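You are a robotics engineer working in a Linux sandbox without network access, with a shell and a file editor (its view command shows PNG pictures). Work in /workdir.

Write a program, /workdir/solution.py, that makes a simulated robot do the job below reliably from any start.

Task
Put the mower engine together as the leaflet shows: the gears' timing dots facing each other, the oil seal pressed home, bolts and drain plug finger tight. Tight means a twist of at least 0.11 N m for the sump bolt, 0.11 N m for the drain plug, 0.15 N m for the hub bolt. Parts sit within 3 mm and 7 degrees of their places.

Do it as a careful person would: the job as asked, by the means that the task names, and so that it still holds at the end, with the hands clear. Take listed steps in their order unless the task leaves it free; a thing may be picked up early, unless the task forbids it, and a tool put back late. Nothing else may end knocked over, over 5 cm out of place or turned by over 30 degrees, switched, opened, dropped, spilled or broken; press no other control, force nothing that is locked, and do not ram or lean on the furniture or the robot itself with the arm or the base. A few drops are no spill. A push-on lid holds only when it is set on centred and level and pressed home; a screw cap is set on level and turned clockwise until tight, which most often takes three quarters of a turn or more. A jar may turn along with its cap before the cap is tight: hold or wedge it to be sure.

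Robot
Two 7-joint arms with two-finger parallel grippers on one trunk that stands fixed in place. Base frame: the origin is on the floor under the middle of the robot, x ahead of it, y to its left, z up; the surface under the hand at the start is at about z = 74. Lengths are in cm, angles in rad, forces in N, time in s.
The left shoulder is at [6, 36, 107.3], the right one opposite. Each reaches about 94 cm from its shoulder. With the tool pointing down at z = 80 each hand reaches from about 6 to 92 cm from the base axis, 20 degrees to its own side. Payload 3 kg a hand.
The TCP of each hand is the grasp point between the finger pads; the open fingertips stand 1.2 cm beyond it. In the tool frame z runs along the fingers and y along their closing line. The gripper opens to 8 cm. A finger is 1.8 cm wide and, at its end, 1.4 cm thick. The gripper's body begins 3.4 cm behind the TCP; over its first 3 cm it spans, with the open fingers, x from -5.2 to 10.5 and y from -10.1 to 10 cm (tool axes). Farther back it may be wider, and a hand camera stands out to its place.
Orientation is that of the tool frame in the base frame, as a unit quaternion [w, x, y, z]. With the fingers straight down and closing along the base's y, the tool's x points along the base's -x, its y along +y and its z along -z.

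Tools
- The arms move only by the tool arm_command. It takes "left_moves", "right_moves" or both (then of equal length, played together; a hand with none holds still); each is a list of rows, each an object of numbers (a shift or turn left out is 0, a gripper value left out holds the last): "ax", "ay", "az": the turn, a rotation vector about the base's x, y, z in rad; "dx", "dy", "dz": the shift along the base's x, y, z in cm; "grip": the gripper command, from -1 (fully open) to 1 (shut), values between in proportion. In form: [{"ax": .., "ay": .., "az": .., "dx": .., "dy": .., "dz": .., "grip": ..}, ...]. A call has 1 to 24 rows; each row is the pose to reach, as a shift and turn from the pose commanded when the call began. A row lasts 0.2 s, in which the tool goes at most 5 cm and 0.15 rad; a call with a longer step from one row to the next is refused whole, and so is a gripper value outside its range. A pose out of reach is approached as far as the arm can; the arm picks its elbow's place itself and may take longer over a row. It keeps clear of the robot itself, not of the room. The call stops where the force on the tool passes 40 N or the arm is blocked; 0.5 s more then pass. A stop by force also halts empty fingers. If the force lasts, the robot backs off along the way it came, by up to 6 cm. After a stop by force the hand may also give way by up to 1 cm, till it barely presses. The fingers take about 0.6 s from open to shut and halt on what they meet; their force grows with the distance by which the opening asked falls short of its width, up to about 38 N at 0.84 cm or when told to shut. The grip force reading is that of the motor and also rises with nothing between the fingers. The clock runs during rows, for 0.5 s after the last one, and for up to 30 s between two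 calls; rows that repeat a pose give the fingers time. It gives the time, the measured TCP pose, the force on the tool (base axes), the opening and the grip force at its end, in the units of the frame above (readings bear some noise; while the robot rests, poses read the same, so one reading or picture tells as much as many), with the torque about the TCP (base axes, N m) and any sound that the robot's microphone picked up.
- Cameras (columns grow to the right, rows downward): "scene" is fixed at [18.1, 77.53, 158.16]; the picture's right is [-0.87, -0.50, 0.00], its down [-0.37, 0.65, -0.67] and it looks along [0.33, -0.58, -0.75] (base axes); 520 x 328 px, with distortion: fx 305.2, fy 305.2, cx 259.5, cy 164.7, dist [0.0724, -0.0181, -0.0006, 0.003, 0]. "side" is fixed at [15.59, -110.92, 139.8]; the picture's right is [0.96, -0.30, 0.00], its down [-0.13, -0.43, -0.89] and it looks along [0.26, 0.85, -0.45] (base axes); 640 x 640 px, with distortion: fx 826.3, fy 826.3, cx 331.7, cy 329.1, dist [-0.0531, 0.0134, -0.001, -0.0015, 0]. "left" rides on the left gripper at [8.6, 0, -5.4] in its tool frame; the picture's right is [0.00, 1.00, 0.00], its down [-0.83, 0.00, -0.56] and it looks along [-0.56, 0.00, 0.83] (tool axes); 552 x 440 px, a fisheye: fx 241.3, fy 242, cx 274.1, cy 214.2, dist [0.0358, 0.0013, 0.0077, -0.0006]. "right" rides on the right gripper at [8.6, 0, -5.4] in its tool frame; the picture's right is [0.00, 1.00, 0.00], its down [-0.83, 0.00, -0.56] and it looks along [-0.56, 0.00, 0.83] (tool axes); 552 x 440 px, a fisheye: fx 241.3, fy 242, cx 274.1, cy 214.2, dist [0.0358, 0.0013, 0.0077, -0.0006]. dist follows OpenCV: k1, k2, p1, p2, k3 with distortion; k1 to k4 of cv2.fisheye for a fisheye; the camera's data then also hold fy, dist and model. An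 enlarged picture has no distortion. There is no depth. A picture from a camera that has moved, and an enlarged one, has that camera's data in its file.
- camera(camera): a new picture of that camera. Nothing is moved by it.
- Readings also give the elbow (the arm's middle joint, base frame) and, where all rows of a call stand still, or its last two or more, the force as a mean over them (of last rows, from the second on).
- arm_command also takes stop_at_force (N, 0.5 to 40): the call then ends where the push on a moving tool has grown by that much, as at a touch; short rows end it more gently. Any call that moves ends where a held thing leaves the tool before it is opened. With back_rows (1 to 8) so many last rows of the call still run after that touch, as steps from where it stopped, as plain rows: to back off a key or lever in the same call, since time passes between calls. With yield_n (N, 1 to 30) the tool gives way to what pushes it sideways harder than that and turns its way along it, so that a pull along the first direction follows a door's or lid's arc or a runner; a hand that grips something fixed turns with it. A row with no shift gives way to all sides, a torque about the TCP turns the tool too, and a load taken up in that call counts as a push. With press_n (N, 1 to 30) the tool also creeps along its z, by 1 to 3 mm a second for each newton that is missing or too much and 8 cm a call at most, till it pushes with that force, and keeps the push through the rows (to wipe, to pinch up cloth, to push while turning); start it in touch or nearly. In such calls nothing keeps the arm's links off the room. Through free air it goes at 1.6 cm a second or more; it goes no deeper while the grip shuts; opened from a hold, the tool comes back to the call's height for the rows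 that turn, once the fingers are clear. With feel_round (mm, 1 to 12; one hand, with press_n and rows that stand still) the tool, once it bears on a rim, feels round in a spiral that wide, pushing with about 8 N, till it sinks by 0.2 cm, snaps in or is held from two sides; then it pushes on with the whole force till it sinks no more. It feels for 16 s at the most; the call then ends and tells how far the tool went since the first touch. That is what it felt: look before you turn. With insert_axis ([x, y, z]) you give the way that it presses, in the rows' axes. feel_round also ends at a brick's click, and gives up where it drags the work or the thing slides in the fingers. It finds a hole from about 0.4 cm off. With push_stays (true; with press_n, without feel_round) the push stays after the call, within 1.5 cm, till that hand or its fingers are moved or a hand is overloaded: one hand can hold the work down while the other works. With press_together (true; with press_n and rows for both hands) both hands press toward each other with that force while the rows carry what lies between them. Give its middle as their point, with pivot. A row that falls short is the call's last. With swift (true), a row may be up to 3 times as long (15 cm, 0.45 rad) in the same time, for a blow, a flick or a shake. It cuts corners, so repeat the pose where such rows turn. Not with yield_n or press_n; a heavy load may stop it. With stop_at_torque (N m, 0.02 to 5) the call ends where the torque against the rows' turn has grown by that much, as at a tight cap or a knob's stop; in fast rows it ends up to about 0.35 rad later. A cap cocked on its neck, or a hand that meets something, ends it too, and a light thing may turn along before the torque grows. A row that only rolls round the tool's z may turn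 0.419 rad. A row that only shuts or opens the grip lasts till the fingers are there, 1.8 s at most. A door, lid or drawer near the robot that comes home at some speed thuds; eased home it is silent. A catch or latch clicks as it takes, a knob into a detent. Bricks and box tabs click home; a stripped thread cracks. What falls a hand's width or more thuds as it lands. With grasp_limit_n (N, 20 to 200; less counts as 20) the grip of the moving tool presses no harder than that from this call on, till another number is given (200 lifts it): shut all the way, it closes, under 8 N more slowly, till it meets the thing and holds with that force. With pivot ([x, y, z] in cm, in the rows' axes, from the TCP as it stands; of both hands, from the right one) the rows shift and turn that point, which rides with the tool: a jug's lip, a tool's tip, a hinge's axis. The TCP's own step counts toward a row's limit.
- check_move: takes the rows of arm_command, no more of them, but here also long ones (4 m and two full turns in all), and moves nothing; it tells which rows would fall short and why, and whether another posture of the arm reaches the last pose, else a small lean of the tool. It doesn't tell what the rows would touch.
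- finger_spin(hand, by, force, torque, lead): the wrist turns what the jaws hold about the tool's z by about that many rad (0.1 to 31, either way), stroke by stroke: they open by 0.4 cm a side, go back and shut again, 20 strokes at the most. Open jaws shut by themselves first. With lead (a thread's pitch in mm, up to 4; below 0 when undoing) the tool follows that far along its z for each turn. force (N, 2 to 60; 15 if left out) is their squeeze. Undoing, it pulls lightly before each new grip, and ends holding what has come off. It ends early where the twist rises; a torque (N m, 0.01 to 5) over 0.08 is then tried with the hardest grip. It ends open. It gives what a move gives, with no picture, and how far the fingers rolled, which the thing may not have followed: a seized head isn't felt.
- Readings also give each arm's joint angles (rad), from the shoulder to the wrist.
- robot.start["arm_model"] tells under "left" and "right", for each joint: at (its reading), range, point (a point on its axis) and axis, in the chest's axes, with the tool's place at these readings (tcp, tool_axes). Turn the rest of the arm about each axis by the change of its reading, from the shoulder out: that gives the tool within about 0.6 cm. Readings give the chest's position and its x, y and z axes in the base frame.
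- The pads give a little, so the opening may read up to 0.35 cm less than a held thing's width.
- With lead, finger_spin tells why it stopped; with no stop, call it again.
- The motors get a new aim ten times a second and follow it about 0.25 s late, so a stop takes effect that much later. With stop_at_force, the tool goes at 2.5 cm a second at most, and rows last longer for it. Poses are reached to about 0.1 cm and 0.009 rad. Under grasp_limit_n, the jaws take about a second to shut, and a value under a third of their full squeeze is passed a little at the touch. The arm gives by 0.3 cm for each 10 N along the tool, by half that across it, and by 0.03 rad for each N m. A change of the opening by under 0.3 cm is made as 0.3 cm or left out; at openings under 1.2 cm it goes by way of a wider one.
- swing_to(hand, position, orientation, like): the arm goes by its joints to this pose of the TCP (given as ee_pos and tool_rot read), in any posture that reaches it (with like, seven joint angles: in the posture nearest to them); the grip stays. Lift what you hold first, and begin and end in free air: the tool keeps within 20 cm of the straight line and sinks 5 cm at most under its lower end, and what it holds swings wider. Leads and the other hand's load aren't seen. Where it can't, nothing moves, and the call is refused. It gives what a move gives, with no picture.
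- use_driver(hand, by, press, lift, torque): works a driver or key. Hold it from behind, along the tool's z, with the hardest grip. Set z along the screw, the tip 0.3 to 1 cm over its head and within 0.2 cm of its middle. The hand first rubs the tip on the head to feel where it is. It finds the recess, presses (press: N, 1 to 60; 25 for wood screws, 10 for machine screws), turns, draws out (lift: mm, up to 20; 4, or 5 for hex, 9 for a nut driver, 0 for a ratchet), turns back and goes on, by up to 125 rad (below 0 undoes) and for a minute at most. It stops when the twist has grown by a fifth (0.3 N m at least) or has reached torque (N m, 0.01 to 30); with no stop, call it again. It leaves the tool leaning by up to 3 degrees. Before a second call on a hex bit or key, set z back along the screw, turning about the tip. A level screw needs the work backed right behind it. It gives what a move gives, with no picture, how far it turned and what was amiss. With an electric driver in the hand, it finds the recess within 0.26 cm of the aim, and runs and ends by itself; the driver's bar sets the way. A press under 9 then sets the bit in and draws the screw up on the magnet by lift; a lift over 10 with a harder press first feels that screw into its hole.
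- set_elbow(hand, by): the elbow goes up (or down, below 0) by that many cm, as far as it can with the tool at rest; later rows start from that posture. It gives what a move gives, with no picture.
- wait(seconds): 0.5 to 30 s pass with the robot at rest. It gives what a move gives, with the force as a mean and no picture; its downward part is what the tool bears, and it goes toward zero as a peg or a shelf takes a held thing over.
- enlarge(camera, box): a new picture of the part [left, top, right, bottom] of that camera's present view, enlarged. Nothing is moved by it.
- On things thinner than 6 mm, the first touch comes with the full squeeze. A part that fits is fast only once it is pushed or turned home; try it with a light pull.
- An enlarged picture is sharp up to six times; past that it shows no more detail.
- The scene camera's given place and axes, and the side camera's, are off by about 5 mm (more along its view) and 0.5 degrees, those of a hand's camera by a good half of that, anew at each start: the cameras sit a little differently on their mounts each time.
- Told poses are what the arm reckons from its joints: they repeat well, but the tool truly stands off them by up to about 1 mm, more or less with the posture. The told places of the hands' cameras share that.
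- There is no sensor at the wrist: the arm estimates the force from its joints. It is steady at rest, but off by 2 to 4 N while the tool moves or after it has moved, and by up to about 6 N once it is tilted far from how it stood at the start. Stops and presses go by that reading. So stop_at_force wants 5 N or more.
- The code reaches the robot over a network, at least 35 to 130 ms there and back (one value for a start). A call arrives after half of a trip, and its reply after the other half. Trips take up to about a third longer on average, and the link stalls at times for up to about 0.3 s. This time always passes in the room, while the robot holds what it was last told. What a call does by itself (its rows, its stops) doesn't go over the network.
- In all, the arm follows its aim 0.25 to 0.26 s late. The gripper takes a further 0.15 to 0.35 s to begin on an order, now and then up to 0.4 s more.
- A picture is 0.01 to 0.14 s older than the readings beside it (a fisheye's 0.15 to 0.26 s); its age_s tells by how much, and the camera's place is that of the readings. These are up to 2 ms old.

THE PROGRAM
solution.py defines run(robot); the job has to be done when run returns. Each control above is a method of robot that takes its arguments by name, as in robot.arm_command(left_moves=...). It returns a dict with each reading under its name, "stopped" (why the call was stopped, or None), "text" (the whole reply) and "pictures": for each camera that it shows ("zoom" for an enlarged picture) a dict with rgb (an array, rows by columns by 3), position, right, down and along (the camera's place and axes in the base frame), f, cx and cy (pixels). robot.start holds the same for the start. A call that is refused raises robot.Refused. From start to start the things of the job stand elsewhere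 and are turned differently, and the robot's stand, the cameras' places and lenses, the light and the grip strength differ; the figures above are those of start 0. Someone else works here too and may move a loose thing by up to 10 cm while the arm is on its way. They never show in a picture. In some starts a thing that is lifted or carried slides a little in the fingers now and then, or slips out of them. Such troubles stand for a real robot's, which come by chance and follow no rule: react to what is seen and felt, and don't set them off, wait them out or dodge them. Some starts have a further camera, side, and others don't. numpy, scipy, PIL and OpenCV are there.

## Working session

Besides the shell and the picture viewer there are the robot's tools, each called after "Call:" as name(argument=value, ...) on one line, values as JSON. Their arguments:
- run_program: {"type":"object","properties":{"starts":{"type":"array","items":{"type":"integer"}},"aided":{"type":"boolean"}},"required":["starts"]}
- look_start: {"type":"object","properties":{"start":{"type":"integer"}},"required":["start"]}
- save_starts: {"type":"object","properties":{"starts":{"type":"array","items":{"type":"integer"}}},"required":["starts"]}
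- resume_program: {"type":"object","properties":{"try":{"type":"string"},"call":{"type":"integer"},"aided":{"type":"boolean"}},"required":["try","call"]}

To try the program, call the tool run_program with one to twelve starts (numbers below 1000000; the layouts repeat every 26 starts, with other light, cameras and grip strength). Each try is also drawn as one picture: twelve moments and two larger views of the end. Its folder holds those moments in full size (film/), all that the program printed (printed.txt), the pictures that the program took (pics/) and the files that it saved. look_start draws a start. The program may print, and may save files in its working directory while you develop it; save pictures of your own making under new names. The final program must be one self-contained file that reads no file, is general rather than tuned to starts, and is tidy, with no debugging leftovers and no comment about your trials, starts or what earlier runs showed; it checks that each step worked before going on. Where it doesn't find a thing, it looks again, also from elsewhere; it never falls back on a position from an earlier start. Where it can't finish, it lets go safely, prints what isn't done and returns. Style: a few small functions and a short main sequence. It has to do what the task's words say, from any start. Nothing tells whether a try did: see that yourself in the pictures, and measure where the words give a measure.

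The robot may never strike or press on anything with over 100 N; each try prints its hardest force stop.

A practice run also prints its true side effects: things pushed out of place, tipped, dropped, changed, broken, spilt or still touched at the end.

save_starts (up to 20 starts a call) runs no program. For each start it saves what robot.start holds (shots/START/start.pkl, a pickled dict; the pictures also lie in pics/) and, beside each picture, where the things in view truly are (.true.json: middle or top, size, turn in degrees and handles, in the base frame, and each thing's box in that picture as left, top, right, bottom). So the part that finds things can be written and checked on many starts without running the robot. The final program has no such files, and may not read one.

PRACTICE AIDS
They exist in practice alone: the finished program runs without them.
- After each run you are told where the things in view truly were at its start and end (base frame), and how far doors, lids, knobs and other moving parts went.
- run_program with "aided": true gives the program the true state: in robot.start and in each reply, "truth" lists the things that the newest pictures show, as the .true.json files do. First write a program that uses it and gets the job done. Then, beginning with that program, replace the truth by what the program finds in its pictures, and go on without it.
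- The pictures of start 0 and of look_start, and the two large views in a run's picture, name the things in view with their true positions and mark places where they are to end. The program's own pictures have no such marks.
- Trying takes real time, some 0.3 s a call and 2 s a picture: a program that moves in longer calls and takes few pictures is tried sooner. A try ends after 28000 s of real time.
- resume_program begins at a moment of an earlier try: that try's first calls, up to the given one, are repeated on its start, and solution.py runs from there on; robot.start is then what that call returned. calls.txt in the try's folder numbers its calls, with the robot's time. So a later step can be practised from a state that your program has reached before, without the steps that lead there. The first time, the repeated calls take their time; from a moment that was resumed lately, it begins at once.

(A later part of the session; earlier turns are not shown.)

View /workdir/runs/043_start5/film.png

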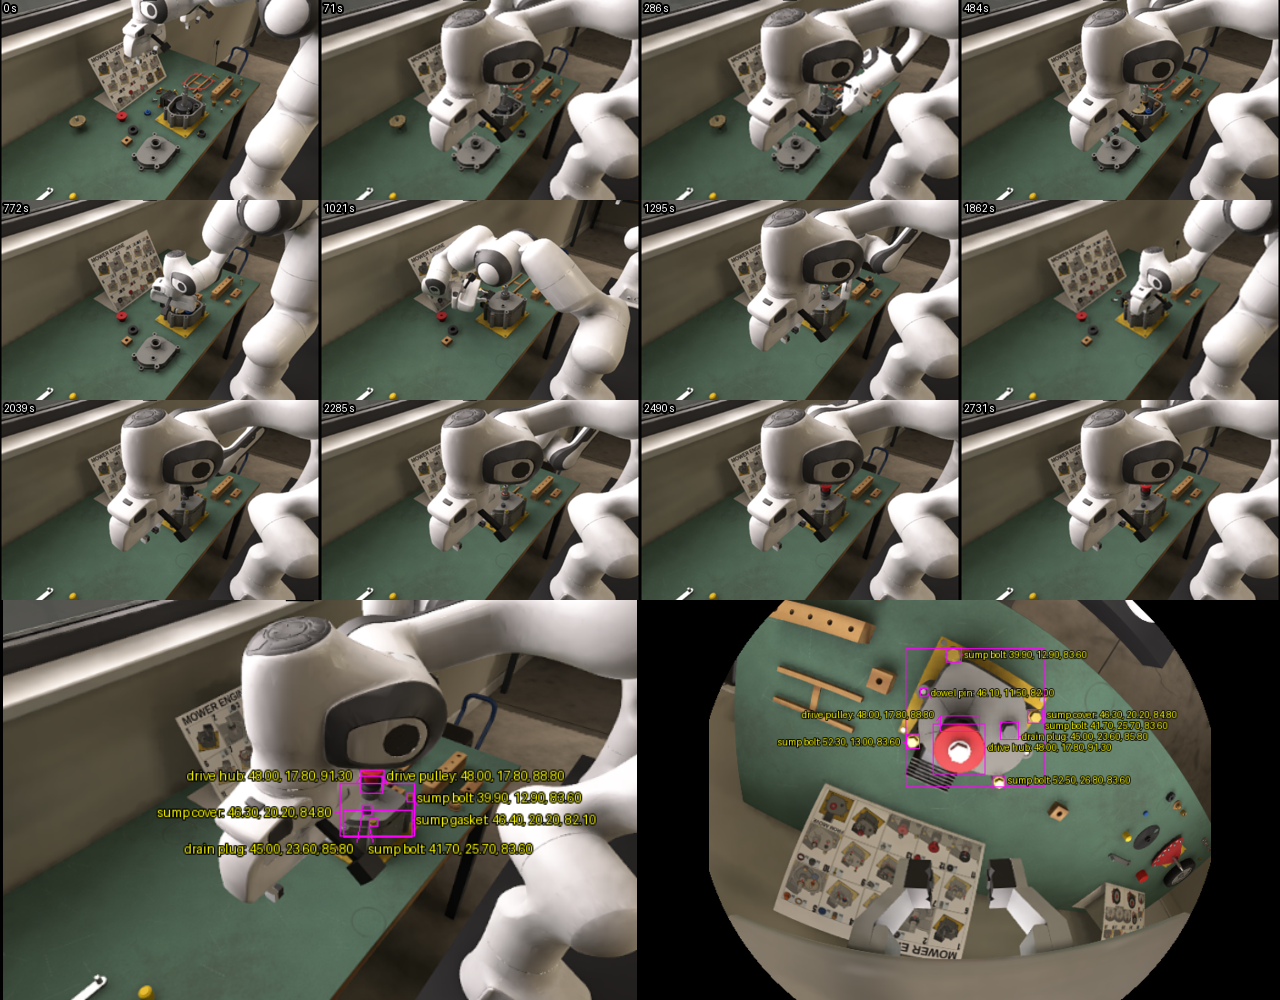

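```bash
cd /workdir && for s in 0 5 9 12; do d=runs/043_start$s; echo $s $(ls -lt --time-style=full-iso $d | sed -n '2p;$p' | awk '{print $7,$9}' | cut -c1-8,19-) ; ls $d/pics | wc -l; done; ls runs/043_start5 | grep -v -E '^(fit|state)'; ls -lt --time-style=full-iso runs/043_start5/state* | awk '{print $7,$9}' | cut -c1-8,19- | tac | head -40; head -5 runs/043_start5/calls.txt; du -sh runs; df -h /workdir | tail -1
```

```text
0 00:09:09 film 00:00:00 film.png
278
5 01:13:26 film 00:00:00 film.png
612
9 02:13:45 film 00:00:00 film.png
580
12 00:10:18 film 00:00:00 film.png
282
calls.txt
film
film.png
log.txt
pics
printed.txt
solution.py
start.pkl
truth.pkl
views.pkl
23:58:02 runs/043_start5/state_0075.pkl
23:59:37 runs/043_start5/state_0110.pkl
00:00:37 runs/043_start5/state_0144.pkl
00:01:25 runs/043_start5/state_0176.pkl
00:01:58 runs/043_start5/state_0202.pkl
00:02:47 runs/043_start5/state_0230.pkl
00:03:51 runs/043_start5/state_0265.pkl
00:04:52 runs/043_start5/state_0292.pkl
00:06:45 runs/043_start5/state_0350.pkl
00:08:03 runs/043_start5/state_0396.pkl
00:08:55 runs/043_start5/state_0429.pkl
00:10:00 runs/043_start5/state_0459.pkl
00:12:05 runs/043_start5/state_0498.pkl
00:13:49 runs/043_start5/state_0528.pkl
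00:15:01 runs/043_start5/state_0558.pkl
00:16:28 runs/043_start5/state_0590.pkl
00:18:16 runs/043_start5/state_0644.pkl
00:21:29 runs/043_start5/state_0707.pkl
00:28:03 runs/043_start5/state_0803.pkl
00:41:49 runs/043_start5/state_0944.pkl
00:46:40 runs/043_start5/state_1063.pkl
00:47:32 runs/043_start5/state_1095.pkl
01:02:28 runs/043_start5/state_1177.pkl
01:03:50 runs/043_start5/state_1228.pkl
01:05:57 runs/043_start5/state_1244.pkl
01:06:38 runs/043_start5/state_1273.pkl
01:07:15 runs/043_start5/state_1302.pkl
01:08:41 runs/043_start5/state_1358.pkl
01:12:15 runs/043_start5/state_1485.pkl
1 0.1 s camera
2 0.2 s camera
3 4.0 s arm_command
4 6.6 s swing_to
5 8.4 s swing_to
2.5G	runs
/dev/vda        252G  4.1G   78G   5% /
```

```bash
cd /workdir && dev/ov 043_start5; dev/tq 043_start5; dev/ov 043_start9; dev/tq 043_start9; dev/ov 043_start12
```

```text
@75 crank gear;make_way@75 ;Trouble: the fingers missed the crank gear.;@110 crank gear;REPLAN,-0.29/6.71/.61;@144 camshaft,0.04/2.44/.81;@176 strainer,0.04/5.84/.66;@202 governor gear,0.09/7.09/.90;@230 washer,0.00/9.20/.00,-0.08/9.12/.83;@265 spool;make_way@265 ;Trouble: the hand met something on its way down.;@292 spool;make_way@292 ,0.02/9.07/.89;@350 dowel,0.09/6.89/.89,-0.12/6.77/.82;@396 dowel,-0.01/6.79/.83;@429 gasket,0.05/8.05/.94;@459 cover,0.11/8.23/.74;@498 sump bolt,-0.12/7.60/.78;@528 sump bolt,-0.04/7.68/.82;@558 sump bolt,-0.07/7.65/.77;@590 sump bolt;make_way@590 ,-0.01/7.71/.72;tighten@644 sump bolt,0.00/7.32/.74,0.02/7.01/.75,-0.07/6.92/.80;tighten@707 sump bolt,-0.03/7.32/.77,-0.04/6.95/.82,-0.13/6.86/.80;tighten@803 sump bolt,0.08/7.41/.71,0.07/7.21/.71,-0.08/6.91/.75,-0.08/6.91/.70;tighten@944 sump bolt,-0.10/7.28/.76,-0.04/6.95/.76,-0.16/6.83/.84;@1063 drain plug,-0.04/11.16/.72;tighten@1095 drain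 plug,0.01/10.84/.79,0.01/10.51/.71,-0.05/10.33/.76;@1177 seal;make_way@1177 ,0.09/13.09/.70;press_seal@1228 seal;@1244 pulley,-0.10/13.80/.89;@1273 hub,-0.08/15.62/.90;@1302 hub bolt;make_way@1302 ,-0.14/17.46/.86;tighten@1358 hub bolt,-0.10/16.96/.74,0.06/16.62/.74,-0.02/16.48/.71;


644 sump bolt@: 105/0.13/1.33* T-0.02 120/0.23/1.33 120/0.00/1.33 120/0.21/1.33 120/0.09/1.33 120/0.06/1.33 120/0.12/1.33 120/0.04/1.33 [z7.32] 120/0.18/1.33 120/0.08/1.33 120/0.05/1.33 120/0.04/1.33 120/0.09/1.33 120/0.07/1.33 120/-0.15/1.33 120/0.20/1.33 [z7.01] 120/0.12/1.33 120/0.15/1.33 47/0.16/1.18* T0.24 [z6.92] 
707 sump bolt@: 120/0.08/1.18 120/0.29/1.18* 120/0.03/1.18 120/0.04/1.18 120/0.13/1.18 120/0.01/1.18 120/0.16/1.18* 28/0.13/1.18* T-0.01 T-0.03 T0.01 T-0.01 T0.01 T-0.02 T-0.02 T-0.02 T-0.02 [z7.32] 120/0.45/1.18* 120/0.18/1.18 120/0.22/1.18 119/0.25/1.18* 119/0.30/1.18* 119/0.21/1.18* 119/0.20/1.18* 120/0.44/1.18* [z6.95] 119/0.09/1.18* 119/0.15/1.18* 17/0.11/1.18* T0.18 T0.09 T0.03 T-0.03 T0.04 T0.20 T-0.07 T0.20 T0.26 [z6.86] 
803 sump bolt@: 100/0.22/1.33 100/-0.04/1.18 100/0.14/1.33 100/0.13/1.18 100/0.01/1.33 100/0.14/1.18 100/0.08/1.33 100/0.15/1.18 [z7.41] 100/0.20/1.29 100/0.04/1.33 100/0.02/1.18 100/0.21/1.29 100/-0.05/1.33 100/0.22/1.18 100/-0.15/1.33 100/0.05/1.18 [z7.21] 100/0.01/1.29 45/-0.08/1.25* T-0.03 T0.00 T-0.03 T-0.02 T-0.00 100/0.25/1.33 100/0.10/1.18 100/0.26/1.33 100/0.02/1.18 100/0.13/1.33 46/0.22/1.18* T0.12 T0.21 T0.10 T0.03 T-0.04 [z6.91] 100/-0.12/1.18 50/0.19/1.18* T0.16 T0.09 T0.11 T-0.08 T-0.20 8/0.25/1.33* T0.04 T-0.15 T-0.25 T0.02 T0.02 T0.11 T0.18 T0.11 T-0.09 5/0.13/1.29* T0.02 T0.02 T-0.17 T-0.39 T0.51 [z6.91] 
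944 sump bolt@: 48/0.15/1.18* T-0.01 T-0.01 T-0.04 T0.02 T0.03 T0.00 T-0.04 47/0.26/1.18* T-0.01 T0.00 T0.02 T0.00 T-0.01 T-0.02 T-0.02 120/0.15/1.18 120/0.03/1.18 120/-0.02/1.18 120/-0.02/1.18 120/0.01/1.18 120/0.05/1.18 [z7.28] 120/0.08/1.18 120/-0.08/1.18 120/-0.10/1.18 120/0.17/1.18 120/0.10/1.18 120/0.03/1.18 120/0.15/1.18 23/0.06/1.18* T-0.03 T0.01 T0.03 T0.00 T-0.05 T-0.01 T-0.03 T0.02 T0.00 [z6.95] 120/0.00/1.18 61/0.04/1.18* T-0.03 T0.01 T-0.10 T0.14 T0.06 T0.17 2/0.25/1.18* T0.24 [z6.83] 
1095 drain plu: 100/0.13/1.56 100/0.08/1.75 100/0.15/1.56 54/0.34/1.79* T-0.02 T0.00 T-0.01 T-0.03 100/0.11/1.56 100/0.06/1.79 101/-0.03/1.6 100/0.19/1.79 [z10.84] 101/0.06/1.75 100/0.13/1.79 100/0.09/1.56 42/0.22/1.79* T-0.03 T-0.00 T0.04 T-0.05 T-0.07 101/0.24/1.56 100/0.14/1.79 101/-0.03/1.56 100/0.13/1.79 [z10.51] 101/0.14/1.6 101/0.14/1.79 101/0.20/1.79 86/0.07/1.56* T0.23 [z10.33] 
1358 hub bolt@: 26/0.29/1.56* T-0.02 T0.01 T-0.03 T-0.03 T-0.01 T-0.03 T-0.02 T0.00 T-0.00 26/0.17/1.56* T-0.02 T-0.04 T0.01 T-0.02 T-0.01 T0.00 T-0.04 T-0.02 T-0.03 120/0.12/1.56 120/0.03/1.56 120/0.13/1.56 120/0.02/1.56 120/0.13/1.56 120/0.20/1.56 [z16.96] 93/0.32/1.56* T-0.04 T-0.02 120/0.14/1.56 41/0.03/1.56* T0.00 T-0.01 T-0.03 T-0.05 T0.06 T0.05 T-0.06 T0.05 121/0.02/1.56 120/0.30/1.56 120/0.15/1.56 120/0.17/1.56 120/0.13/1.6 [z16.62] 120/-0.02/1.56 114/-0.03/1.56* 3/0.29/1.63* T0.13 T0.14 T-0.02 T-0.26 T-0.05 T0.39 [z16.48] 
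@66 crank gear,0.00/7.00/.00,0.12/7.12/.83;@105 camshaft,0.02/2.42/.84;@137 strainer,0.02/5.82/.71;@169 governor gear,-0.03/6.97/.89;@202 washer,-0.22/8.98/.89;@231 spool,0.07/9.12/.85;@264 dowel,0.15/6.95/.79,-0.13/6.82/.75;@315 dowel,0.23/7.03/.78,-0.05/6.98/.79;@366 gasket,-0.21/7.79/.94;@394 cover,0.14/8.26/.80;@425 sump bolt,0.04/7.76/.78;@456 sump bolt,-0.04/7.68/.82;@485 sump bolt,-0.02/7.70/.79;@522 sump bolt;make_way@522 ,-0.11/7.61/.83;tighten@581 sump bolt,0.06/7.33/.84,-0.06/6.94/.85,-0.08/6.91/.78;tighten@679 sump bolt,-0.01/7.34/.73,-0.00/7.00/.81,0.02/7.01/.81;tighten@765 sump bolt,-0.04/7.44/.72,-0.04/7.13/.78,-0.01/6.98/.77,-0.00/6.99/.81,-0.09/6.90/.81,-0.08/6.91/.78,-0.19/6.80/.80;tighten@1105 sump bolt,0.00/7.37/.80,-0.01/7.02/.81,-0.07/6.92/.76,-0.05/6.94/.77,-0.07/6.92/.78;@1322 drain plug,-0.01/11.19/.73;tighten@1353 drain plug,-0.06/10.80/.84,0.00/10.46/.81,0.00/10.39/.79;@1439 seal,0.10/13.10/.68;press_seal@1467 seal;@1483 pulley,-0.07/13.83/.89;@1510 hub,-0.05/15.65/.88;@1538 hub bolt;make_way@1538 ,-0.20/17.40/.77;tighten@1588 hub bolt,-0.08/16.92/.76,-0.00/16.52/.74,0.04/16.54/.77;


581 sump bolt@: 120/0.09/1.37 120/0.12/1.37 120/0.06/1.39 120/0.04/1.37 120/0.02/1.37 75/0.22/1.37* T-0.03 T-0.02 T-0.03 T-0.02 120/0.07/1.37 120/0.05/1.33 [z7.33] 121/-0.02/1.19 121/0.00/1.19 120/0.04/1.19 120/0.11/1.19 120/0.10/1.19 120/0.05/1.22 120/-0.04/1.19 120/0.23/1.19 [z6.94] 120/0.16/1.22 120/0.07/1.19 35/0.05/1.19* T0.19 T0.15 T0.13 T-0.08 T-0.04 T0.03 T0.11 T0.10 107/0.34/1.28* T0.11 99/0.19/1.21* T0.21 T0.10 35/0.10/1.19* T0.24 [z6.91] 
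679 sump bolt@: 120/0.32/1.28 120/0.08/1.19* 120/0.06/1.19* 120/0.22/1.19* 120/0.19/1.19* 119/0.10/1.19* 120/0.09/1.19* 119/0.06/1.19* [z7.34] 119/0.09/1.19* 119/0.12/1.21* 119/0.08/1.19* 119/0.12/1.19* 119/0.13/1.22* 119/0.03/1.19* 119/0.10/1.19* 54/0.11/1.19* T-0.02 T0.02 T0.02 T0.00 T-0.04 T-0.07 [z7.00] 119/0.10/1.19* 114/0.07/1.19* 119/0.21/1.22* 2/0.23/1.22* T0.10 T0.08 T-0.02 T-0.04 T-0.06 T0.26 [z7.01] 
765 sump bolt@: 100/0.21/1.37 100/0.10/1.19 100/0.16/1.33 100/0.12/1.33 100/0.12/1.19 100/0.07/1.33 100/0.12/1.33 100/0.12/1.19 [z7.44] 100/0.12/1.33 100/0.13/1.33 100/0.14/1.19 100/0.10/1.33 100/0.13/1.33 100/0.06/1.19 100/0.10/1.33 100/0.08/1.33 [z7.13] 100/0.03/1.19 100/0.09/1.33 100/0.07/1.33 100/0.13/1.19 100/0.00/1.33 100/0.19/1.19 101/-0.02/1.21 100/0.01/1.21 [z6.98] 100/-0.04/1.21 52/0.15/1.22* T0.09 T0.03 T0.06 T-0.14 101/0.02/1.21 100/-0.01/1.21 100/-0.03/1.21 2/0.13/1.31* T0.16 T0.06 T0.00 T-0.13 T0.14 T0.05 T0.06 T0.06 T0.01 T-0.11 101/0.04/1.22 2/0.30/1.31* T0.15 T0.09 T0.00 T-0.06 T0.13 T0.18 T0.09 T0.10 T0.00 T-0.13 [z6.99] 51/0.23/1.22* T0.14 T0.06 T-0.00 T-0.01 100/-0.08/1.22 52/0.15/1.21* T0.20 T0.07 T-0.03 T0.02 3/0.25/1.31* T0.12 T0.01 T0.00 T-0.11 T0.17 T0.22 T0.06 T0.10 T-0.00 57/0.26/1.22* T0.05 T0.04 T-0.11 T-0.07 55/0.26/1.21* T0.13 T0.06 T-0.05 T-0.07 7/0.17/1.33* T-0.05 T-0.10 T-0.06 T-0.07 T0.05 T0.16 T0.07 T0.01 T-0.02 1/0.28/1.26* T0.12 T0.07 T0.01 T-0.06 T-0.02 T0.17 T0.04 T0.09 T0.02 T-0.12 [z6.90] 101/-0.09/1.26 100/0.00/1.26 7/0.23/1.31* T0.14 T-0.09 T-0.00 T-0.09 T0.17 T0.01 T0.13 T0.03 T-0.04 60/0.27/1.24* T0.05 T0.10 T0.08 T-0.07 101/-0.05/1.26 101/0.00/1.26 100/0.10/1.26 101/0.04/1.26 [z6.91] 100/0.08/1.28 6/0.26/1.3* T0.15 T0.05 T-0.05 T-0.05 T0.21 T0.18 T0.10 T0.07 T-0.04 2/0.35/1.24* T0.09 T-0.01 T0.02 T-0.01 T-0.00 T0.07 T0.11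 T0.25 [z6.80] 
1105 sump bolt: 120/0.20/1.37 120/0.15/1.37 120/0.16/1.37 120/0.18/1.37 120/0.15/1.37 120/0.11/1.37 120/0.19/1.37 120/0.18/1.37 [z7.37] 120/0.12/1.37 120/0.13/1.37 120/0.21/1.37 120/0.22/1.37 120/0.07/1.37 120/0.18/1.37 120/0.17/1.37 120/0.07/1.37 [z7.02] 120/0.16/1.37 120/0.17/1.37 41/0.18/1.21* T0.12 T0.12 T0.06 T-0.08 T-0.12 T0.15 T0.17 T0.12 120/0.29/1.33 42/0.02/1.21* T0.13 T0.07 T-0.02 T0.03 T-0.03 T0.08 T0.11 120/0.26/1.33 44/0.34/1.21* T0.17 T0.07 T0.00 T-0.01 T-0.05 T0.07 T0.17 120/0.26/1.33 [z6.92] 120/0.44/1.33 120/0.19/1.33 48/0.34/1.21* T0.17 T-0.00 T0.04 T-0.05 T-0.03 T0.15 T0.14 121/0.37/1.33 119/0.36/1.33 48/0.31/1.22* T0.12 T0.01 T0.04 T-0.09 T-0.03 T0.19 T0.06 120/0.22/1.31 7/0.27/1.35* T0.01 T0.02 T-0.13 T0.10 T0.10 T0.18 T-0.07 T0.08 T-0.01 T0.00 T0.11 [z6.94] 120/0.26/1.31 54/0.24/1.24* T0.18 T0.11 T0.05 T-0.09 T-0.13 T0.16 1/0.41/1.31* T0.02 T-0.01 T0.00 T-0.19 T0.24 [z6.92] 
1353 drain plu: 100/0.23/1.58 100/0.15/1.78 100/0.20/1.8 100/0.13/1.58 100/0.06/1.78 100/0.25/1.8 100/0.23/1.58 100/0.13/1.78 [z10.80] 100/0.07/1.78 100/0.12/1.62 78/0.30/1.78* T0.02 T0.02 100/0.16/1.64 100/0.13/1.82 31/0.15/1.78* T-0.05 T-0.10 T0.04 T0.07 T0.04 T0.00 T0.01 100/0.06/1.62 100/0.15/1.82 [z10.46] 100/-0.02/1.78 100/0.10/1.58 60/0.18/1.84* T0.08 T0.01 T-0.15 T0.34 [z10.39] 
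1588 hub bolt@: 120/0.20/1.58 120/0.06/1.58 120/0.19/1.58 120/0.07/1.58 120/0.08/1.58 120/0.05/1.58 120/0.13/1.58 120/0.14/1.58 [z16.92] 120/0.07/1.62 120/0.13/1.58 120/0.22/1.62 120/0.05/1.6 120/0.21/1.6 120/0.16/1.6 120/0.17/1.6 120/0.22/1.64 [z16.52] 120/0.02/1.6 118/-0.08/1.58* 2/0.09/1.64* T0.28 [z16.54] 
@74 crank gear;make_way@74 ,-0.10/6.90/.00,0.19/7.19/.81;@137 camshaft,0.07/2.47/.76;@166 strainer,0.11/5.91/.64;@194 governor gear,0.09/7.09/.85;@226 washer,-0.22/8.98/.69;@255 spool,0.10/9.15/.85;@284 dowel;Trouble: the dowel slipped out.;@322 dowel,0.02/6.82/.85;@352 dowel;make_way@352 ;Trouble: the fingers missed the dowel.;@411 dowel;Trouble: the fingers missed the dowel.;@468 dowel;Trouble: the dowel is not in sight.;
```

```bash
cd /workdir && dev/lg 043_start12 290 304 '' 200 | head -40; dev/lg 043_start12 322 470 '^(>>|Trouble|CONFIRM|STOCK| fit.*dowel| TRUTH|REPLAN)' 200 | head -70; grep -l "left the tool" runs/*/log.txt runs/*/printed.txt 2>/dev/null
```

```text
 291 t479 arm_c l 3x[0.01,0.07,-2.67] -> [-17.61,-22.73,11.11] side -165 tilt 0.1 F[-0.5,0.3,1.1] o8.0 g0.1
 292 t482 arm_c l 7x[0.0,0.0,-4.83] {'saf': 10.0} -> [-17.63,-22.75,6.27] side -165 tilt 0.1 F[0.9,1.2,-0.1] o8.0 g0.0
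 fit_0293_079_dowel share 0.85 at [-17.581 -22.612 -0.029] yaw 0.0 moved [ 0.046 0.01 -0.048]
>> pick 293 t482 dowel@[-17.6,-22.6,1.2] left cost 1.9 w1
 294 t484 arm_c l 2x[0.0,0.0,0.0] g1.9 -> [-17.63,-22.75,6.26] side -165 tilt 0.1 F[0.9,1.1,-0.1] o1.86 g0.0
 295 t486 arm_c l 10x[0.03,0.02,-3.56] {'saf': 10.0} -> [-17.57,-22.75,2.74] side -165 tilt 0.1 F[-0.6,0.7,0.0] o1.86 g0.1
 296 t488 arm_c l 2x[0.0,0.0,0.0] g0.0 {'grasp_limit_n': 200} -> [-17.57,-22.75,2.74] side -165 tilt 0.1 F[-0.6,0.6,0.2] o0.88 g43.7
>> insert 296 t488 left cost 1.9 w1
 297 t490 arm_c l 8x[0.0,0.0,5.87] -> [-17.6,-22.71,8.54] side -165 tilt 0.1 F[-0.8,0.2,-1.3] o0.88 g44.3
 298 t491 swing l -> [-12.25,-16.93,16.46] side 177 tilt 0.2 F[-0.8,1.2,-0.7] o0.88 g43.7 dq 0.01
 299 t493 swing l -> [-7.89,-10.38,18.53] side 159 tilt 0.3 F[-1.0,0.3,0.0] o0.88 g43.8 dq 0.01
 300 t494 swing l -> [-5.16,-5.12,21.61] side 146 tilt 0.1 F[0.5,1.1,-1.1] o0.0 g34.0 dq 0.12 heard: thud,thud stopped (left hand): the held thing left the tool
Trouble: the dowel slipped out.
>> withdraw 300 t494
 301 t495 arm_c l 2x[0.0,0.0,0.0] g0.0 -> [-5.23,-5.33,21.56] side 146 tilt 0.1 F[0.4,0.7,-1.1] o0.0 g33.7
 302 t497 arm_c l 7x[-0.07,-0.21,2.45] -> [-5.32,-5.54,24.02] side 146 tilt 0.1 F[0.4,1.0,-0.5] o0.0 g34.0
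 303 t499 arm_c l 7x[0.0,0.0,10.06] -> [-5.33,-5.52,34.08] side 146 tilt 0.2 F[-0.2,0.1,-0.8] o0.0 g34.2
>> take_stock 303 t499
 304 t504 swing l -> [-18.4,-30.5,34.08] side -60 tilt 15.0 F[-1.7,0.0,-0.4] o0.0 g34.1 dq 0.07
>> install 322 t534 dowel
>> approach 322 t534 dowel@[-13.3,-2.8,1.2] left cost 3.1 w1
 fit_0326_080_dowel share 0.91 at [-13.324 -2.817 0.071] yaw 0.0 moved [0.06 0.06 0.03]
 fit_0329_081_dowel share 0.79 at [-13.28 -2.802 0.054] yaw 0.0 moved [ 0.013 0.015 -0.017]
>> pick 329 t566 dowel@[-13.3,-2.8,1.3] left cost 3.1 w1
>> insert 332 t571 left cost 3.1 w1
 fit_0339_082_dowel share 0.94 at [-1.897 -6.266 8.767] yaw 104.9 axis [-0.001 0.001 1. ] moved [-0.018 0.064 0.083]
 fit_0339_083_dowel share 0.94 at [-1.889 -6.271 8.735] yaw 104.9 axis [ 0.001 -0.009 1. ] moved [-0.01 0.058 0.051] turned [0.565 0.121 0.001]
 fit_0339_084_dowel share 0.94 at [-1.901 -6.253 8.772] yaw 104.9 axis [-0.001 -0.006 1. ] moved [-0.022 0.077 -0.013] turned [0.392 0.005 0. ]
>> gauge 349 t597 dowel@[-1.9,-6.3,8.0] 1.50
 fit_0351_087_dowel share 0.85 at [-1.951 -6.338 6.818] yaw 0.1 moved [-0.01 0.031 0.021]
 TRUTH [('dowel pin',[-1.96,-6.32,7.98],-44.0,1),('dowel pin',[-9.26,-23.32,0.48],261.0,90)]
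>> install 352 t597 dowel
>> make_way 352 t597 
>> approach 352 t597 dowel@[-9.2,-23.4,0.5] left cost 7.1 wNone
 fit_0358_088_dowel share 0.89 at [ -9.565 -24.52 0.563] yaw 85.1 axis [0.11 0.992 0.061] moved [-0.245 -0.04 0.062] turned [ 3.48 -0.206 -2.949]
 fit_0358_089_dowel share 0.83 at [ -9.517 -24.542 0.502] yaw 86.6 axis [0.146 0.989 0. ] moved [-0.198 -0.061 0.002] turned [ 0. 0. -5.027]
 fit_0358_090_dowel share 0.90 at [ -9.564 -24.52 0.56 ] yaw 87.2 axis [0.105 0.992 0.07 ] moved [-0.12 -0.045 0.078] turned [-1.693 0.365 -2.639]
 fit_0358_091_dowel share 0.83 at [ -9.511 -24.54 0.495] yaw 174.1 axis [ 0.145 0.989 -0. ] moved [-0.066 -0.06 -0.005] turned [ 0.029 0.496 -4.948]
 fit_0361_092_dowel share 0.83 at [ -9.453 -24.541 0.437] yaw 83.6 axis [0.092 0.994 0.055] moved [ 0.142 -0.02 -0.126] turned [-0.331 -0.028 1.059]
 fit_0361_093_dowel share 0.84 at [ -9.535 -24.568 0.503] yaw 172.4 axis [ 0.155 0.988 -0. ] moved [ 0.06 -0.046 0.003] turned [ 0.017 0.157 -2.589]
 fit_0361_094_dowel share 0.83 at [ -9.443 -24.538 0.433] yaw 88.2 axis [0.078 0.995 0.063] moved [ 0.056 -0.009 -0.057] turned [ 0.113 0.163 -2.731]
 fit_0361_095_dowel share 0.83 at [ -9.526 -24.564 0.502] yaw 174.8 axis [ 0.15 0.989 -0. ] moved [-0.027 -0.032 0.002] turned [ 0.013 0.42 -6.896]
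>> pick 361 t612 dowel@[-9.3,-23.4,0.5] left cost 7.1 wNone
>> set_down 364 t618 
 fit_0378_096_dowel share 0.90 at [ 7.062 22.754 0.728] yaw 25.1 axis [-0.916 -0.396 -0.055] moved [ 0.046 -0.001 0.227] turned [ 1.417 -2.808 -3.398]
 fit_0378_097_dowel share 0.87 at [ 7.101 22.595 0.504] yaw -153.2 axis [-0.932 -0.363 0. ] moved [ 0.085 -0.161 0.004] turned [-0. -0. -5.507]
 fit_0378_098_dowel share 0.86 at [ 7.033 22.863 0.883] yaw 27.1 axis [-0.894 -0.433 -0.115] moved [ 0.038 -0.007 -0.054] turned [-2.012 4.412 -0.95 ]
 fit_0378_099_dowel share 0.86 at [ 7.103 22.588 0.493] yaw 114.0 axis [-0.932 -0.362 0.001] moved [ 0.087 -0.293 -0.007] turned [ 1.003 0.506 -5.541]
 fit_0378_100_dowel share 0.91 at [ 7.073 22.686 0.642] yaw 21.4 axis [-0.931 -0.366 -0.013] moved [-0.027 0.091 0.139] turned [ 0.272 -0.698 0.176]
 fit_0378_101_dowel share 0.86 at [ 7.103 22.583 0.504] yaw -158.7 axis [-0.935 -0.354 0. ] moved [ 0.002 -0.011 0.004] turned [-0. -0. -0.547]
 fit_0378_102_dowel share 0.90 at [ 7.057 22.767 0.749] yaw 26.6 axis [-0.915 -0.399 -0.061] moved [ 0. -0.038 0.027] turned [-0.762 2.103 -2.312]
 fit_0378_103_dowel share 0.74 at [ 7.06 22.737 0.498] yaw 115.6 axis [-0.904 -0.428 0. ] moved [-0.002 -0.071 -0.002] turned [ 0.047 0.023 -0.523]
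>> approach 378 t642 dowel@[6.0,22.2,0.5] left cost 7.0 w1
 fit_0384_104_dowel share 0.96 at [ 7.125 22.544 0.712] yaw 20.8 axis [-0.935 -0.355 -0.014] moved [ 0.022 -0.04 0.208] turned [ 0.285 -0.754 0.063]
 fit_0384_105_dowel share 0.93 at [ 7.08 22.523 0.503] yaw -159.3 axis [-0.935 -0.354 0. ] moved [-0.023 -0.061 0.003] turned [-0. -0. -0.027]
 fit_0384_106_dowel share 0.97 at [ 7.139 22.55 0.787] yaw 20.6 axis [-0.934 -0.355 -0.028] moved [ 0.042 -0.031 0.065] turned [-1.476 3.878 0.079]
 fit_0384_107_dowel share 0.93 at [ 7.079 22.522 0.498] yaw 110.7 axis [-0.935 -0.353 0. ] moved [-0.024 -0.061 -0.002] turned [ 0.003 0.001 -0.032]
 fit_0387_108_dowel share 0.95 at [ 7.113 22.531 0.628] yaw 20.7 axis [-0.935 -0.354 -0.002] moved [0.033 0.008 0.126] turned [ 0.038 -0.099 0.005]
 fit_0387_109_dowel share 0.91 at [ 7.081 22.516 0.506] yaw -159.3 axis [-0.936 -0.352 0. ] moved [ 0.001 -0.007 0.006] turned [-0. -0. -0.117]
 fit_0387_110_dowel share 0.95 at [ 7.113 22.531 0.628] yaw 20.7 axis [-0.935 -0.354 -0.002] moved [0.033 0.008 0.128] turned [ 0.041 -0.108 -0.001]
 fit_0387_111_dowel share 0.91 at [ 7.081 22.516 0.506] yaw -159.3 axis [-0.936 -0.352 0. ] moved [ 0.001 -0.007 0.006] turned [-0. -0. -0.117]
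>> pick 387 t656 dowel@[6.0,22.1,0.5] left cost 7.0 w1
Trouble: the fingers missed the dowel.
>> withdraw 391 t663
>> take_stock 392 t666
STOCK ['leaflet@[27.0,1.6,13.0]','gasket@[9.6,-29.0,1.2]','cover@[-9.1,19.9,2.5]','hub@[28.7,30.7,1.5]','pulley@[22.2,40.1,0.9]','seal@[-16.9,7.0,0.4]','drain plug@[-6.1,-37.2,4.6]','sump bolt@[-14.6,
>> install 411 t698 dowel
>> approach 411 t698 dowel@[5.8,22.3,0.2] left cost 3.9 w1
 fit_0415_112_dowel share 0.92 at [ 4.931 21.788 0.55 ] yaw 20.8 axis [0.935 0.354 0.001] moved [0.229 0.061 0.365] turned [-0.088 0.234 -0.016]
 fit_0415_113_dowel share 0.91 at [ 4.898 21.775 0.503] yaw 110.7 axis [ 0.935 0.354 -0. ] moved [0.195 0.048 0.003] turned [ 0. 0. -0.03]
 fit_0415_114_dowel share 0.94 at [ 4.997 21.813 0.63 ] yaw 20.8 axis [0.935 0.355 0.007] moved [0.044 0.087 0.131] turned [ 0.036 -0.095 0.007]
 fit_0415_115_dowel share 0.91 at [ 4.898 21.774 0.502] yaw 110.7 axis [ 0.935 0.354 -0. ] moved [-0.055 0.048 0.002] turned [ 0. 0. -0.022]
 fit_0418_116_dowel share 0.92 at [ 4.896 21.765 0.5 ] yaw -159.3 axis [ 0.935 0.354 -0.003] moved [-0.002 -0.01 -0.004] turned [-0.06 0.157 0.031]
 fit_0418_117_dowel share 0.92 at [ 4.901 21.766 0.499] yaw 110.7 axis [0.935 0.355 0. ] moved [ 0.003 -0.008 -0.001] turned [0. 0. 0.053]
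 fit_0418_118_dowel share 0.92 at [ 4.896 21.765 0.5 ] yaw -159.3 axis [ 0.935 0.354 -0.003] moved [-0.002 -0.01 -0. ] turned [-0.061 0.16 0.034]
 fit_0418_119_dowel share 0.92 at [ 4.901 21.766 0.499] yaw 110.7 axis [0.935 0.355 0. ] moved [ 0.003 -0.008 -0.001] turned [0. 0. 0.053]
>> pick 418 t735 dowel@[6.0,22.2,0.5] left cost 3.9 w1
Trouble: the fingers missed the dowel.
>> withdraw 422 t742
>> take_stock 423 t745
CONFIRM hub@[28.7,30.6,1.7] True [0.5] [0.69 0.98 0. ]
 fit_0449_122_dowel share 0.50 at [ 5.064 21.346 0.473] yaw -145.8 axis [ 0.833 0.553 -0.008] moved [-0.071 0.038 -0.022] turned [-0.271 0.389 -1.306]
 fit_0449_123_dowel share 0.49 at [ 5.047 21.344 0.5 ] yaw 34.9 axis [0.838 0.545 0. ] moved [-0.088 0.036 -0. ] turned [ 0. 0. -1.859]
 fit_0449_124_dowel share 0.51 at [ 5.174 21.248 1.329] yaw -149.7 axis [ 0.754 0.535 -0.382] moved [ 0.041 -0.04 -0.008] turned [1.761 0.604 4.317]
 fit_0449_125_dowel share 0.55 at [ 5.02 21.378 0.482] yaw 120.3 axis [0.863 0.505 0. ] moved [-0.031 0.138 -0.018] turned [0.004 0.002 0.011]
 fit_0449_126_dowel share 0.39 at [ 5.014 21.37 0.484] yaw -154.5 axis [ 0.895 0.445 -0.002] moved [ 0.02 -0.025 0.002] turned [-0.053 0.116 1.853]
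 fit_0449_127_dowel share 0.41 at [ 5.009 21.365 0.5 ] yaw -64.5 axis [ 0.895 0.445 -0. ] moved [ 0.014 -0.03 0. ] turned [-0. -0. 1.859]
 fit_0449_128_dowel share 0.51 at [ 5.079 21.447 1.242] yaw -155.4 axis [ 0.855 0.394 -0.337] moved [0.035 0.03 0.099] turned [-0.996 2.266 0.119]
 fit_0449_129_dowel share 0.40 at [ 5.01 21.365 0.5 ] yaw 115.5 axis [0.895 0.446 0. ] moved [ 0.015 -0.03 -0. ] turned [0.536 0.245 1.907]
runs/036_start2/log.txt
runs/040_start12/log.txt
runs/043_start0/log.txt
runs/043_start12/log.txt
runs/011_start0/printed.txt
runs/013_start0/printed.txt
runs/014_start0/printed.txt
```

```bash
cd /workdir && cat src/b_models.py src/h_recognise.py
```

```text
# --------------------------------------------------------------------------------------- models
# The bench frame has its origin on the bench top under the crankshaft; the cylinder points along x.

BOLT_HOLES = [(-8.03, -4.90), (4.50, 8.965), (4.29, -4.81), (-6.30, 7.866)]
DOWEL_HOLES = [(-1.924, -6.307), (-.872, 11.05)]
CAM, GOVERNOR, STRAINER, DRAIN = (0, 5.4), (-5.01, 4.04), (-5.39, -2.40), (-2.98, 5.79)


def wall(grown=0.):
    return [(*at, radius + grown) for at, radius in
            (((0, 0), 5.79), (CAM, 5.08), (GOVERNOR, 3.18), (STRAINER, 2.98))]


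def ears(holes, radius, high, bore):
    return [disc(radius, 0, high, bore, at, seen='top') for at in holes]


PLATE = box(-10.18, 8.37, -8.38, 12.77, 0, .6, seen='')
CRANK = [disc(1.25, 7, 13.9, seen='side'), disc(1.1, 13.9, 18., seen='side'), disc(.96, 18., 18.15, .61, seen='top')]
CASE = Model([Prism(wall(), 0, 8, .78, seen='top'), *ears(BOLT_HOLES, .985, 8, .435), *ears(DOWEL_HOLES, .985, 8, .53),
              *CRANK, PLATE, disc(4, 0, 6.25, seen=''), disc(1.5, 0, 7, seen=''),
              disc(1.44, 0, 7.22, 1.17, STRAINER, seen='top'), disc(.8, 0, 7, at=GOVERNOR, seen=''),
              disc(.35, 7, 10, at=GOVERNOR, seen='side'),
              box(5.6, 8.5, -3, 3, 0, 7, seen=''), box(8.3, 12.15, -3.9, 3.9, 0, 7.6, seen=''),
              *(disc(.55, 0, 1.1, at=(x, y), seen='') for x in (-9.48, 7.67) for y in (-7.68, 12.07))], .25)
RACKS = Model([box(-7.7, -4.2, -39.2, -19.4, 0, 4.75), box(-15.2, -11.7, -35.4, -27.3, 0, 1.35),
               box(-1.15, 2.2, -16.15, -12.45, 0, 3.), box(7, 10.6, 29.4, 33, 0, 2.1),
               box(4.8, 5.9, -36.8, -16.8, 0, 1.2), box(11.1, 12.2, -36.8, -16.8, 0, 1.2),
               box(5.9, 11.1, -27.6, -26, 0, .4), disc(1.7, 0, 1.4, at=(-13.5, -21.3)),
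               disc(1.2, 0, 2.2, at=(-13.5, -21.3))], .4)


def flange_bolt(tip, radius, length, flange, head, top):
    return Model([disc(tip, 0, .24, seen='bottom'), disc(radius, .24, length, seen='side bottom'),
                  disc(flange, length, length + .18, seen='top bottom'),
                  hexagon(head, length + .18, top, seen='top')], .08)


MODELS = {
    'crank gear': Model([Gear(18, rad(10), [(1.577, .164), (1.8, .134), (1.98, .06)], 0, 1.2),
                         disc(1.554, 1.2, 2.19, 1.267, seen='top side')]),
    'camshaft': Model([disc(.7, 0, 4.7, seen=''), disc(1.3, 1.6, 4.7, seen=''),
                       Gear(36, rad(5), [(3.33, .174), (3.6, .132), (3.767, .048)], 4.7, 5.8),
                       disc(.72, 5.8, 7.85, seen='top side'), disc(.525, 7.85, 8, seen='top')], .1),
    'strainer': Model([disc(.92, 0, .08, seen=''), disc(1, .08, 2.92), disc(.92, 2.92, 3, seen='top')], .1),
    'governor gear': Model([Gear(16, 0, [(1.377, .152), (1.6, .119), (1.773, .057)], 0, 1.17),
                            disc(.796, 1.17, 2.05, .374)], .1),
    'washer': Model([disc(1.9, 0, .3, 1.28)]),
    'spool': Model([disc(1, 0, .23), disc(.65, .23, 1.31), disc(.55, 1.31, 1.41, seen='top')], .1),
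    'dowel': Model([disc(.35, 0, .15, seen=''), disc(.5, .15, 2.25), disc(.35, 2.25, 2.4, seen='top')], .08),
    'gasket': Model([Prism(wall(.04), 0, .12, .87, seen='top'), *ears(BOLT_HOLES, 1.02, .12, .43),
                     *ears(DOWEL_HOLES, 1.02, .12, .5)], .25),
    'cover': Model([Prism(wall(-.4), 0, 2.96, seen='top'), Prism(wall(), 0, 1.06, seen=''),
                    *ears(BOLT_HOLES, .985, 2.96, .453), *ears(DOWEL_HOLES, .985, 1.06, .537),
                    disc(2.18, 2.96, 5.28, 1.77, seen='top side'), disc(1.9, 2.96, 4.65, 1.27, seen='top'),
                    disc(1.08, 2.96, 3.46, .65, DRAIN, seen='top')], .2),
    'sump bolt': flange_bolt(.26, .385, 4.2, .84, 1.25, 5.19),
    'drain plug': Model([disc(.6, 0, 1.2, seen='side bottom'), disc(1.14, 1.2, 1.37, seen='top bottom'),
                         hexagon(1.68, 1.37, 2.15, seen='top')], .1),
    'seal': Model([disc(1.69, 0, .76, 1.275)]),
    'pulley': Model([disc(2.4, 0, .15, 1.125, seen='bottom'), disc(1.6, .15, 1.65, 1.125, seen=''),
                     disc(2.4, 1.65, 1.8, 1.125, seen='top')]),
    'hub': Model([disc(1.6, 0, 2.45, 1.125, seen='bottom side'), disc(2.6, 2.45, 3.12, .53),
                  disc(2.52, 3.12, 3.2, .62, seen='top')]),
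    'hub bolt': flange_bolt(.33, .47, 2.38, 1.1, 1.62, 3.38),
}

HAND_BODY = [box(-2.1, 2.1, -10.1, 10.1, -5, -3.4), box(-2.6, 2.6, -10.1, 10.1, -7, -5),
             box(-3.15, 3.15, -10.1, 10.1, -10.5, -7), box(-5.25, -2, -1.7, 1.7, -8.2, -4.4)]
HAND_REAR = [box(8.3, 10.9, -1.3, 1.3, -6, -4.8), box(7.5, 10.9, -1.3, 1.3, -8.4, -6), box(3, 7.5, -.8, .8, -9.8, -7.),
             disc(4.4, -16, -10.5), box(-3, 3, -8.5, -2, -14.5, -10.7)]
BODY_SKIN = Model(HAND_BODY + HAND_REAR).skin(.9)


def fingers(opening):
    steps = ((0, 1.4, -.6, 1.2), (.3, 2.1, -1.5, -.6), (.8, 2.7, -3.4, -1.5))
    return [box(-.9, .9, side * (opening / 2 + inner), side * (opening / 2 + outer), low, high)
            for side in (-1, 1) for inner, outer, low, high in steps]


# ---------------------------------------------------------------------------------- recognition

GREY = (.01, .03)
HUES = {'strainer': (.165, .35), 'washer': (.16, .33), 'sump bolt': (.11, .44), 'spool': (.28, .42),
        'seal': (.265, .12), 'hub': (.61, 0), 'governor gear': (-.245, -.24), 'camshaft': (.064, .167),
        'gasket': (.4, .05)}
HOLDERS = {'washer': [(-13.5, -21.3, 1.4)], 'gasket': [(9.7, -29, 1.2)], 'drain plug': [(-5.97, -37.3, 3.53)],
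           'camshaft': [(9, 31.2, .4)]}
ROLLERS = (*THREADED, 'dowel', 'strainer', 'spool')
LEAFLET = Model([box(k, 26.4 - k, -21, 21, 0, min(26.6, 2 * k + 2), seen='') for k in range(13)])


def chart(scene, step):
    """A grid of spots over the bench top."""
    xs, ys = np.arange(-24, 52, step), np.arange(-54, 74, step)
    return carry(scene.bench, grid(xs, ys, [0])).reshape(len(xs), len(ys), 3)


def gather(views, images, points):
    """The pictures' values at the points, one layer for each view; nan where a view doesn't tell."""
    values = np.full((len(views), *points.shape[:-1]), np.nan, 'f4')
    for layer, view, image in zip(values, views, images):
        pixels = view.pixels(points)
        inside = view.covers(pixels)
        u, v = (pixels[inside] + .5).astype(int).T
        layer[inside] = image[v, u]
    return values


def average(values, axis=0, least=1):
    return np.nansum(values, axis) / np.maximum(np.isfinite(values).sum(axis), least)


def widened(mask, cells):
    size = 2 * math.ceil(cells) + 1
    return cv2.dilate(mask.astype('u1'), cv2.getStructuringElement(cv2.MORPH_ELLIPSE, (size, size))) > 0


def flesh(model, frame):
    """Some points of a resting model that show its own colour from above."""
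    if tilt_of(frame) > .6:
        return carry(frame, grid((-.15, .15), (-.15, .15), np.linspace(.3, model.height - .3, 8)))
    points = np.concatenate([rim - out * min(prism.wall or prism.radius, .7) / 2 + prism.high * Z
                             for prism in model.prisms for rim, out in [next(Prism.outlines(prism, .5))]])
    points = points[~model.hides(points + .2 * Z, 500 * Z)] - .05 * Z
    return carry(frame, points[::1 + len(points) // 50])


def resting_poses(kind):
    """The ways that a part may rest, with its middle above the origin."""
    model = MODELS[kind]
    ways = [(np.eye(4), 60 if model.radius > 5 else 1)] * (kind not in THREADED)
    ways += [(model.on_side, 30)] if kind in ROLLERS else []
    for frame, count in ways:
        yield spins(count) @ shifted(frame, -carry(frame, model.height / 2 * Z) * [1, 1, 0])


def halo(thing, views, tints):
    """How much the surroundings of a thing have its colour."""
    screens = [(thing.model, thing.frame)]
    return average(np.concatenate([tint[view.outlined(screens, .8) & ~view.outlined(screens, .35)]
                                   for view, tint in zip(views, tints)]))


class Survey:
    """Pictures of the bench, and what in them is not yet explained."""

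    def __init__(self, scene, views):
        self.scene, self.views = scene, views
        self.hidden = [view.outlined(view.screens, .5) for view in views]
        self.spots = chart(scene, .5)
        self.bare = (gather(views, self.masked([view.green for view in views]), self.spots) > 0).any(0)
        self.top = Prism(self.spots[~widened(~self.bare, 2)] * (1, 1, 0), 0, 0)
        self.explain([(Model([prism for prism in model.prisms if prism is not PLATE]), frame)
                      for model, frame in scene.screens()])

    def masked(self, images):
        return [np.where(hidden, np.nan, image) for hidden, image in zip(self.hidden, images)]

    def explain(self, screens, margin=.2):
        self.hidden = [hidden | view.outlined(screens, margin) for view, hidden in zip(self.views, self.hidden)]

    def add(self, thing):
        self.scene.things.append(thing)
        self.explain([(thing.model, thing.frame)], .2 if thing.kind in MODELS else 1)

    def near(self, point):
        return [view for view in self.views if view.covers(view.pixels(point), 10)]

    def find_leaflet(self):
        """The leaflet stands where a straight edge of its width bounds the bare top."""
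        bare = cv2.GaussianBlur(self.bare.astype('f4'), (0, 0), 1)
        outside = np.r_[grid((-1.5, -.5), np.linspace(-21, 21, 15)), grid((.5, 2, 4), (-23, -21.7, 21.7, 23))]
        inside = np.r_[grid((.5, 1.5), np.linspace(-19, 19, 15)), grid((.5, 2, 4), (-20.3, -19, 19, 20.3))]
        places, options = grid(np.arange(12, 44, .5), np.arange(-24, 24, .5)), []
        for yaw in np.radians(np.arange(-30, 31, 1.5)):
            cells = ((places[:, None] + np.r_[outside, inside] @ turn(yaw * Z)[:2, :2].T + (24.25, 54.25)) * 2).astype(int)
            values = bare[tuple(np.moveaxis(np.clip(cells, 0, np.array(bare.shape) - 1), -1, 0))]
            scores = values[:, :len(outside)].mean(1) - values[:, len(outside):].mean(1)
            options.append((scores.max(), flat(*places[scores.argmax()], 0, yaw)))
        score, frame = max(options, key=lambda option: option[0])
        if score > .35:
            self.add(Thing('leaflet', self.scene.bench @ frame, LEAFLET))

    def sightings(self, kind, images):
        """Poses in which the pictures' colours and edges suggest a part."""
        model = MODELS[kind]
        step = np.clip(model.radius / 8, .3, .7)
        spots = chart(self.scene, step)
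        spots[..., 2] = self.scene.floor(spots)
        for frames in resting_poses(kind):
            probe = min(flesh(model, frames[0]), key=lambda point: norm(point[:2]))
            tinted = average(gather(self.views, images, spots + probe[2] * Z)) > .4
            shifts = spots[widened(tinted, norm(probe[:2]) / step)]
            shifts = shifts[self.top.beside(shifts) < 1]
            scores = np.array([average(gather(self.views, images, flesh(model, frame) + shifts[:, None]), (0, 2), 16)
                               for frame in frames])
            some = scores.max(0, initial=0) > .3
            shifts, scores = shifts[some], scores[:, some]
            edges = np.full((len(self.views), *scores.shape), np.nan)
            for layer, view in zip(edges, self.views):
                seen = view.covers(view.pixels(shifts + probe), 10)
                if seen.any():
                    centre = shifts[seen].mean(0)
                    layer[:, seen] = search(model, [view], pose(centre) @ frames, shifts[seen] - centre, step)
            scores += average(edges)
            for _ in range(3 if model.radius > 3 else 10):
                if scores.max(initial=0) > .6:
                    k, j = np.unravel_index(scores.argmax(), scores.shape)
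                    yield shifted(frames[k], shifts[j])
                    scores[:, norm(shifts - shifts[j], axis=1) < max(1.2, model.height / 3)] = 0

    def confirm(self, thing, tint):
        """Take a close look at a doubtful sighting."""
        views = [peek(self.scene, thing).look(thing.corners(2.5))]
        locate(self.scene, thing, views, 1., math.pi if thing.lying else .2)
        share, tints = locate(self.scene, thing, views, .3), [views[0].likeness(HUES.get(thing.kind, GREY))]
        tint = max(tint, average(gather(views, tints, flesh(thing.model, thing.frame)), None))
        self.rating = share, tint, halo(thing, views, tints)
        return share * tint ** .25 * (1 - halo(thing, views, tints) / 2) > .52 and not self.buried(thing)

    def buried(self, thing):
        points = carry(thing.frame, thing.model.skin(.5))
        return np.mean(np.any([model.distance(carry(inv(frame), points)) < -.25 for model, frame in self.scene.screens()], 0)) > .1

    def find(self, kind, former):
        """Add the missing parts of a kind to the scene; they may be in a holder or where they were before."""
        scene, options = self.scene, []
        tints = [view.likeness(HUES.get(kind, GREY)) for view in self.views]
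        fresh = self.masked(tints)
        known = former + [scene.bench @ flat(*at) for at in HOLDERS.get(kind, [])]
        known += scene.seats(kind) if kind == scene.task else []
        for k, frame in enumerate([*known, *self.sightings(kind, fresh)]):
            thing, new = Thing(kind, frame), k >= len(known)
            if views := self.near(thing.middle):
                share = locate(scene, thing, views, .6, .55 if kind == 'drain plug' else .2, False)
                tint = average(gather(self.views, fresh if new else tints, flesh(thing.model, thing.frame)), None, 16)
                options.append((share * tint ** .5 * (1 - (new and halo(thing, self.views, tints))), thing, new, tint))
        self.log = sorted(options, key=lambda option: -option[0])
        doubted = []
        for score, thing, new, tint in self.log:
            others = [other.middle for other in scene.loose(kind) + doubted if other.lying == thing.lying]
            wanted = len(scene.loose(kind)) < len(scene.seats(kind)) and len(doubted) < 5 and score > .2
            if wanted and not (new and self.buried(thing)) and all(norm(thing.middle - at) > 1.1 for at in others):
                if score > (.6 if new else .5) or self.confirm(thing, tint):
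                    self.add(thing)
                else:
                    doubted.append(thing)

    def find_rest(self):
        """Whatever else stands on the bench becomes an obstacle, as high as the pictures allow."""
        scene, odd = self.scene, self.masked([~view.green for view in self.views])
        solid = np.array([average(gather(self.views, odd, self.spots + z * Z)) > .9 for z in np.arange(.3, 6, .5)])
        heights = .5 + .5 * np.cumprod(solid, 0).sum(0)
        taken = solid[0] & ~self.bare & (self.top.beside(self.spots) < 0) & (scene.floor(self.spots) == scene.level)
        taken = widened(~widened(~taken, 1), 1)
        tiles = cv2.connectedComponents(taken.astype('u1'))[1] + 1000 * (self.spots[..., :2] // 5 @ (1, 100))
        for tile in np.unique(tiles[taken]):
            cells = taken & (tiles == tile)
            outline = np.pad(hull(self.spots[cells] * (1, 1, 0), 4), ((0, 0), (0, 1)), constant_values=.4)
            scene.things.append(Thing('obstacle', pose(scene.level * Z), Model([Prism(outline, 0, heights[cells].max(), seen='')])))
        scene.bare = self.spots[::4, ::4][(self.bare & (self.top.beside(self.spots) < -6))[::4, ::4]]


def take_stock(scene, views=()):
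    """Look over the whole bench, and note anew where all loose things are."""
    views, former = [*views, *overview(scene)], scene.loose()
    scene.things = [thing for thing in scene.things if thing.seated or thing.kind in ('case', 'racks')]
    survey = Survey(scene, views)
    survey.find_leaflet()
    for kind in sorted(FITS, key=lambda kind: (kind in ('hub bolt', 'dowel'), -MODELS[kind].radius)):
        if scene.seats(kind):
            survey.find(kind, [thing.frame for thing in former if thing.kind == kind])
    for gear in scene.loose(*DOTS):
        read_dot(scene, gear, survey.near(gear.middle))
    survey.find_rest()
    scene.just_seen = True


def check_bench(scene, view):
    """Raise Trouble if the picture shows bare bench top where a loose part should be."""
    for thing in scene.loose():
        points = flesh(thing.model, thing.frame)
        if view.sees(points, scene.screens(thing)).mean() > .8 and average(gather([view], [view.green], points), None) > .85:
            raise Trouble(f'the {thing.kind} has been moved')
```

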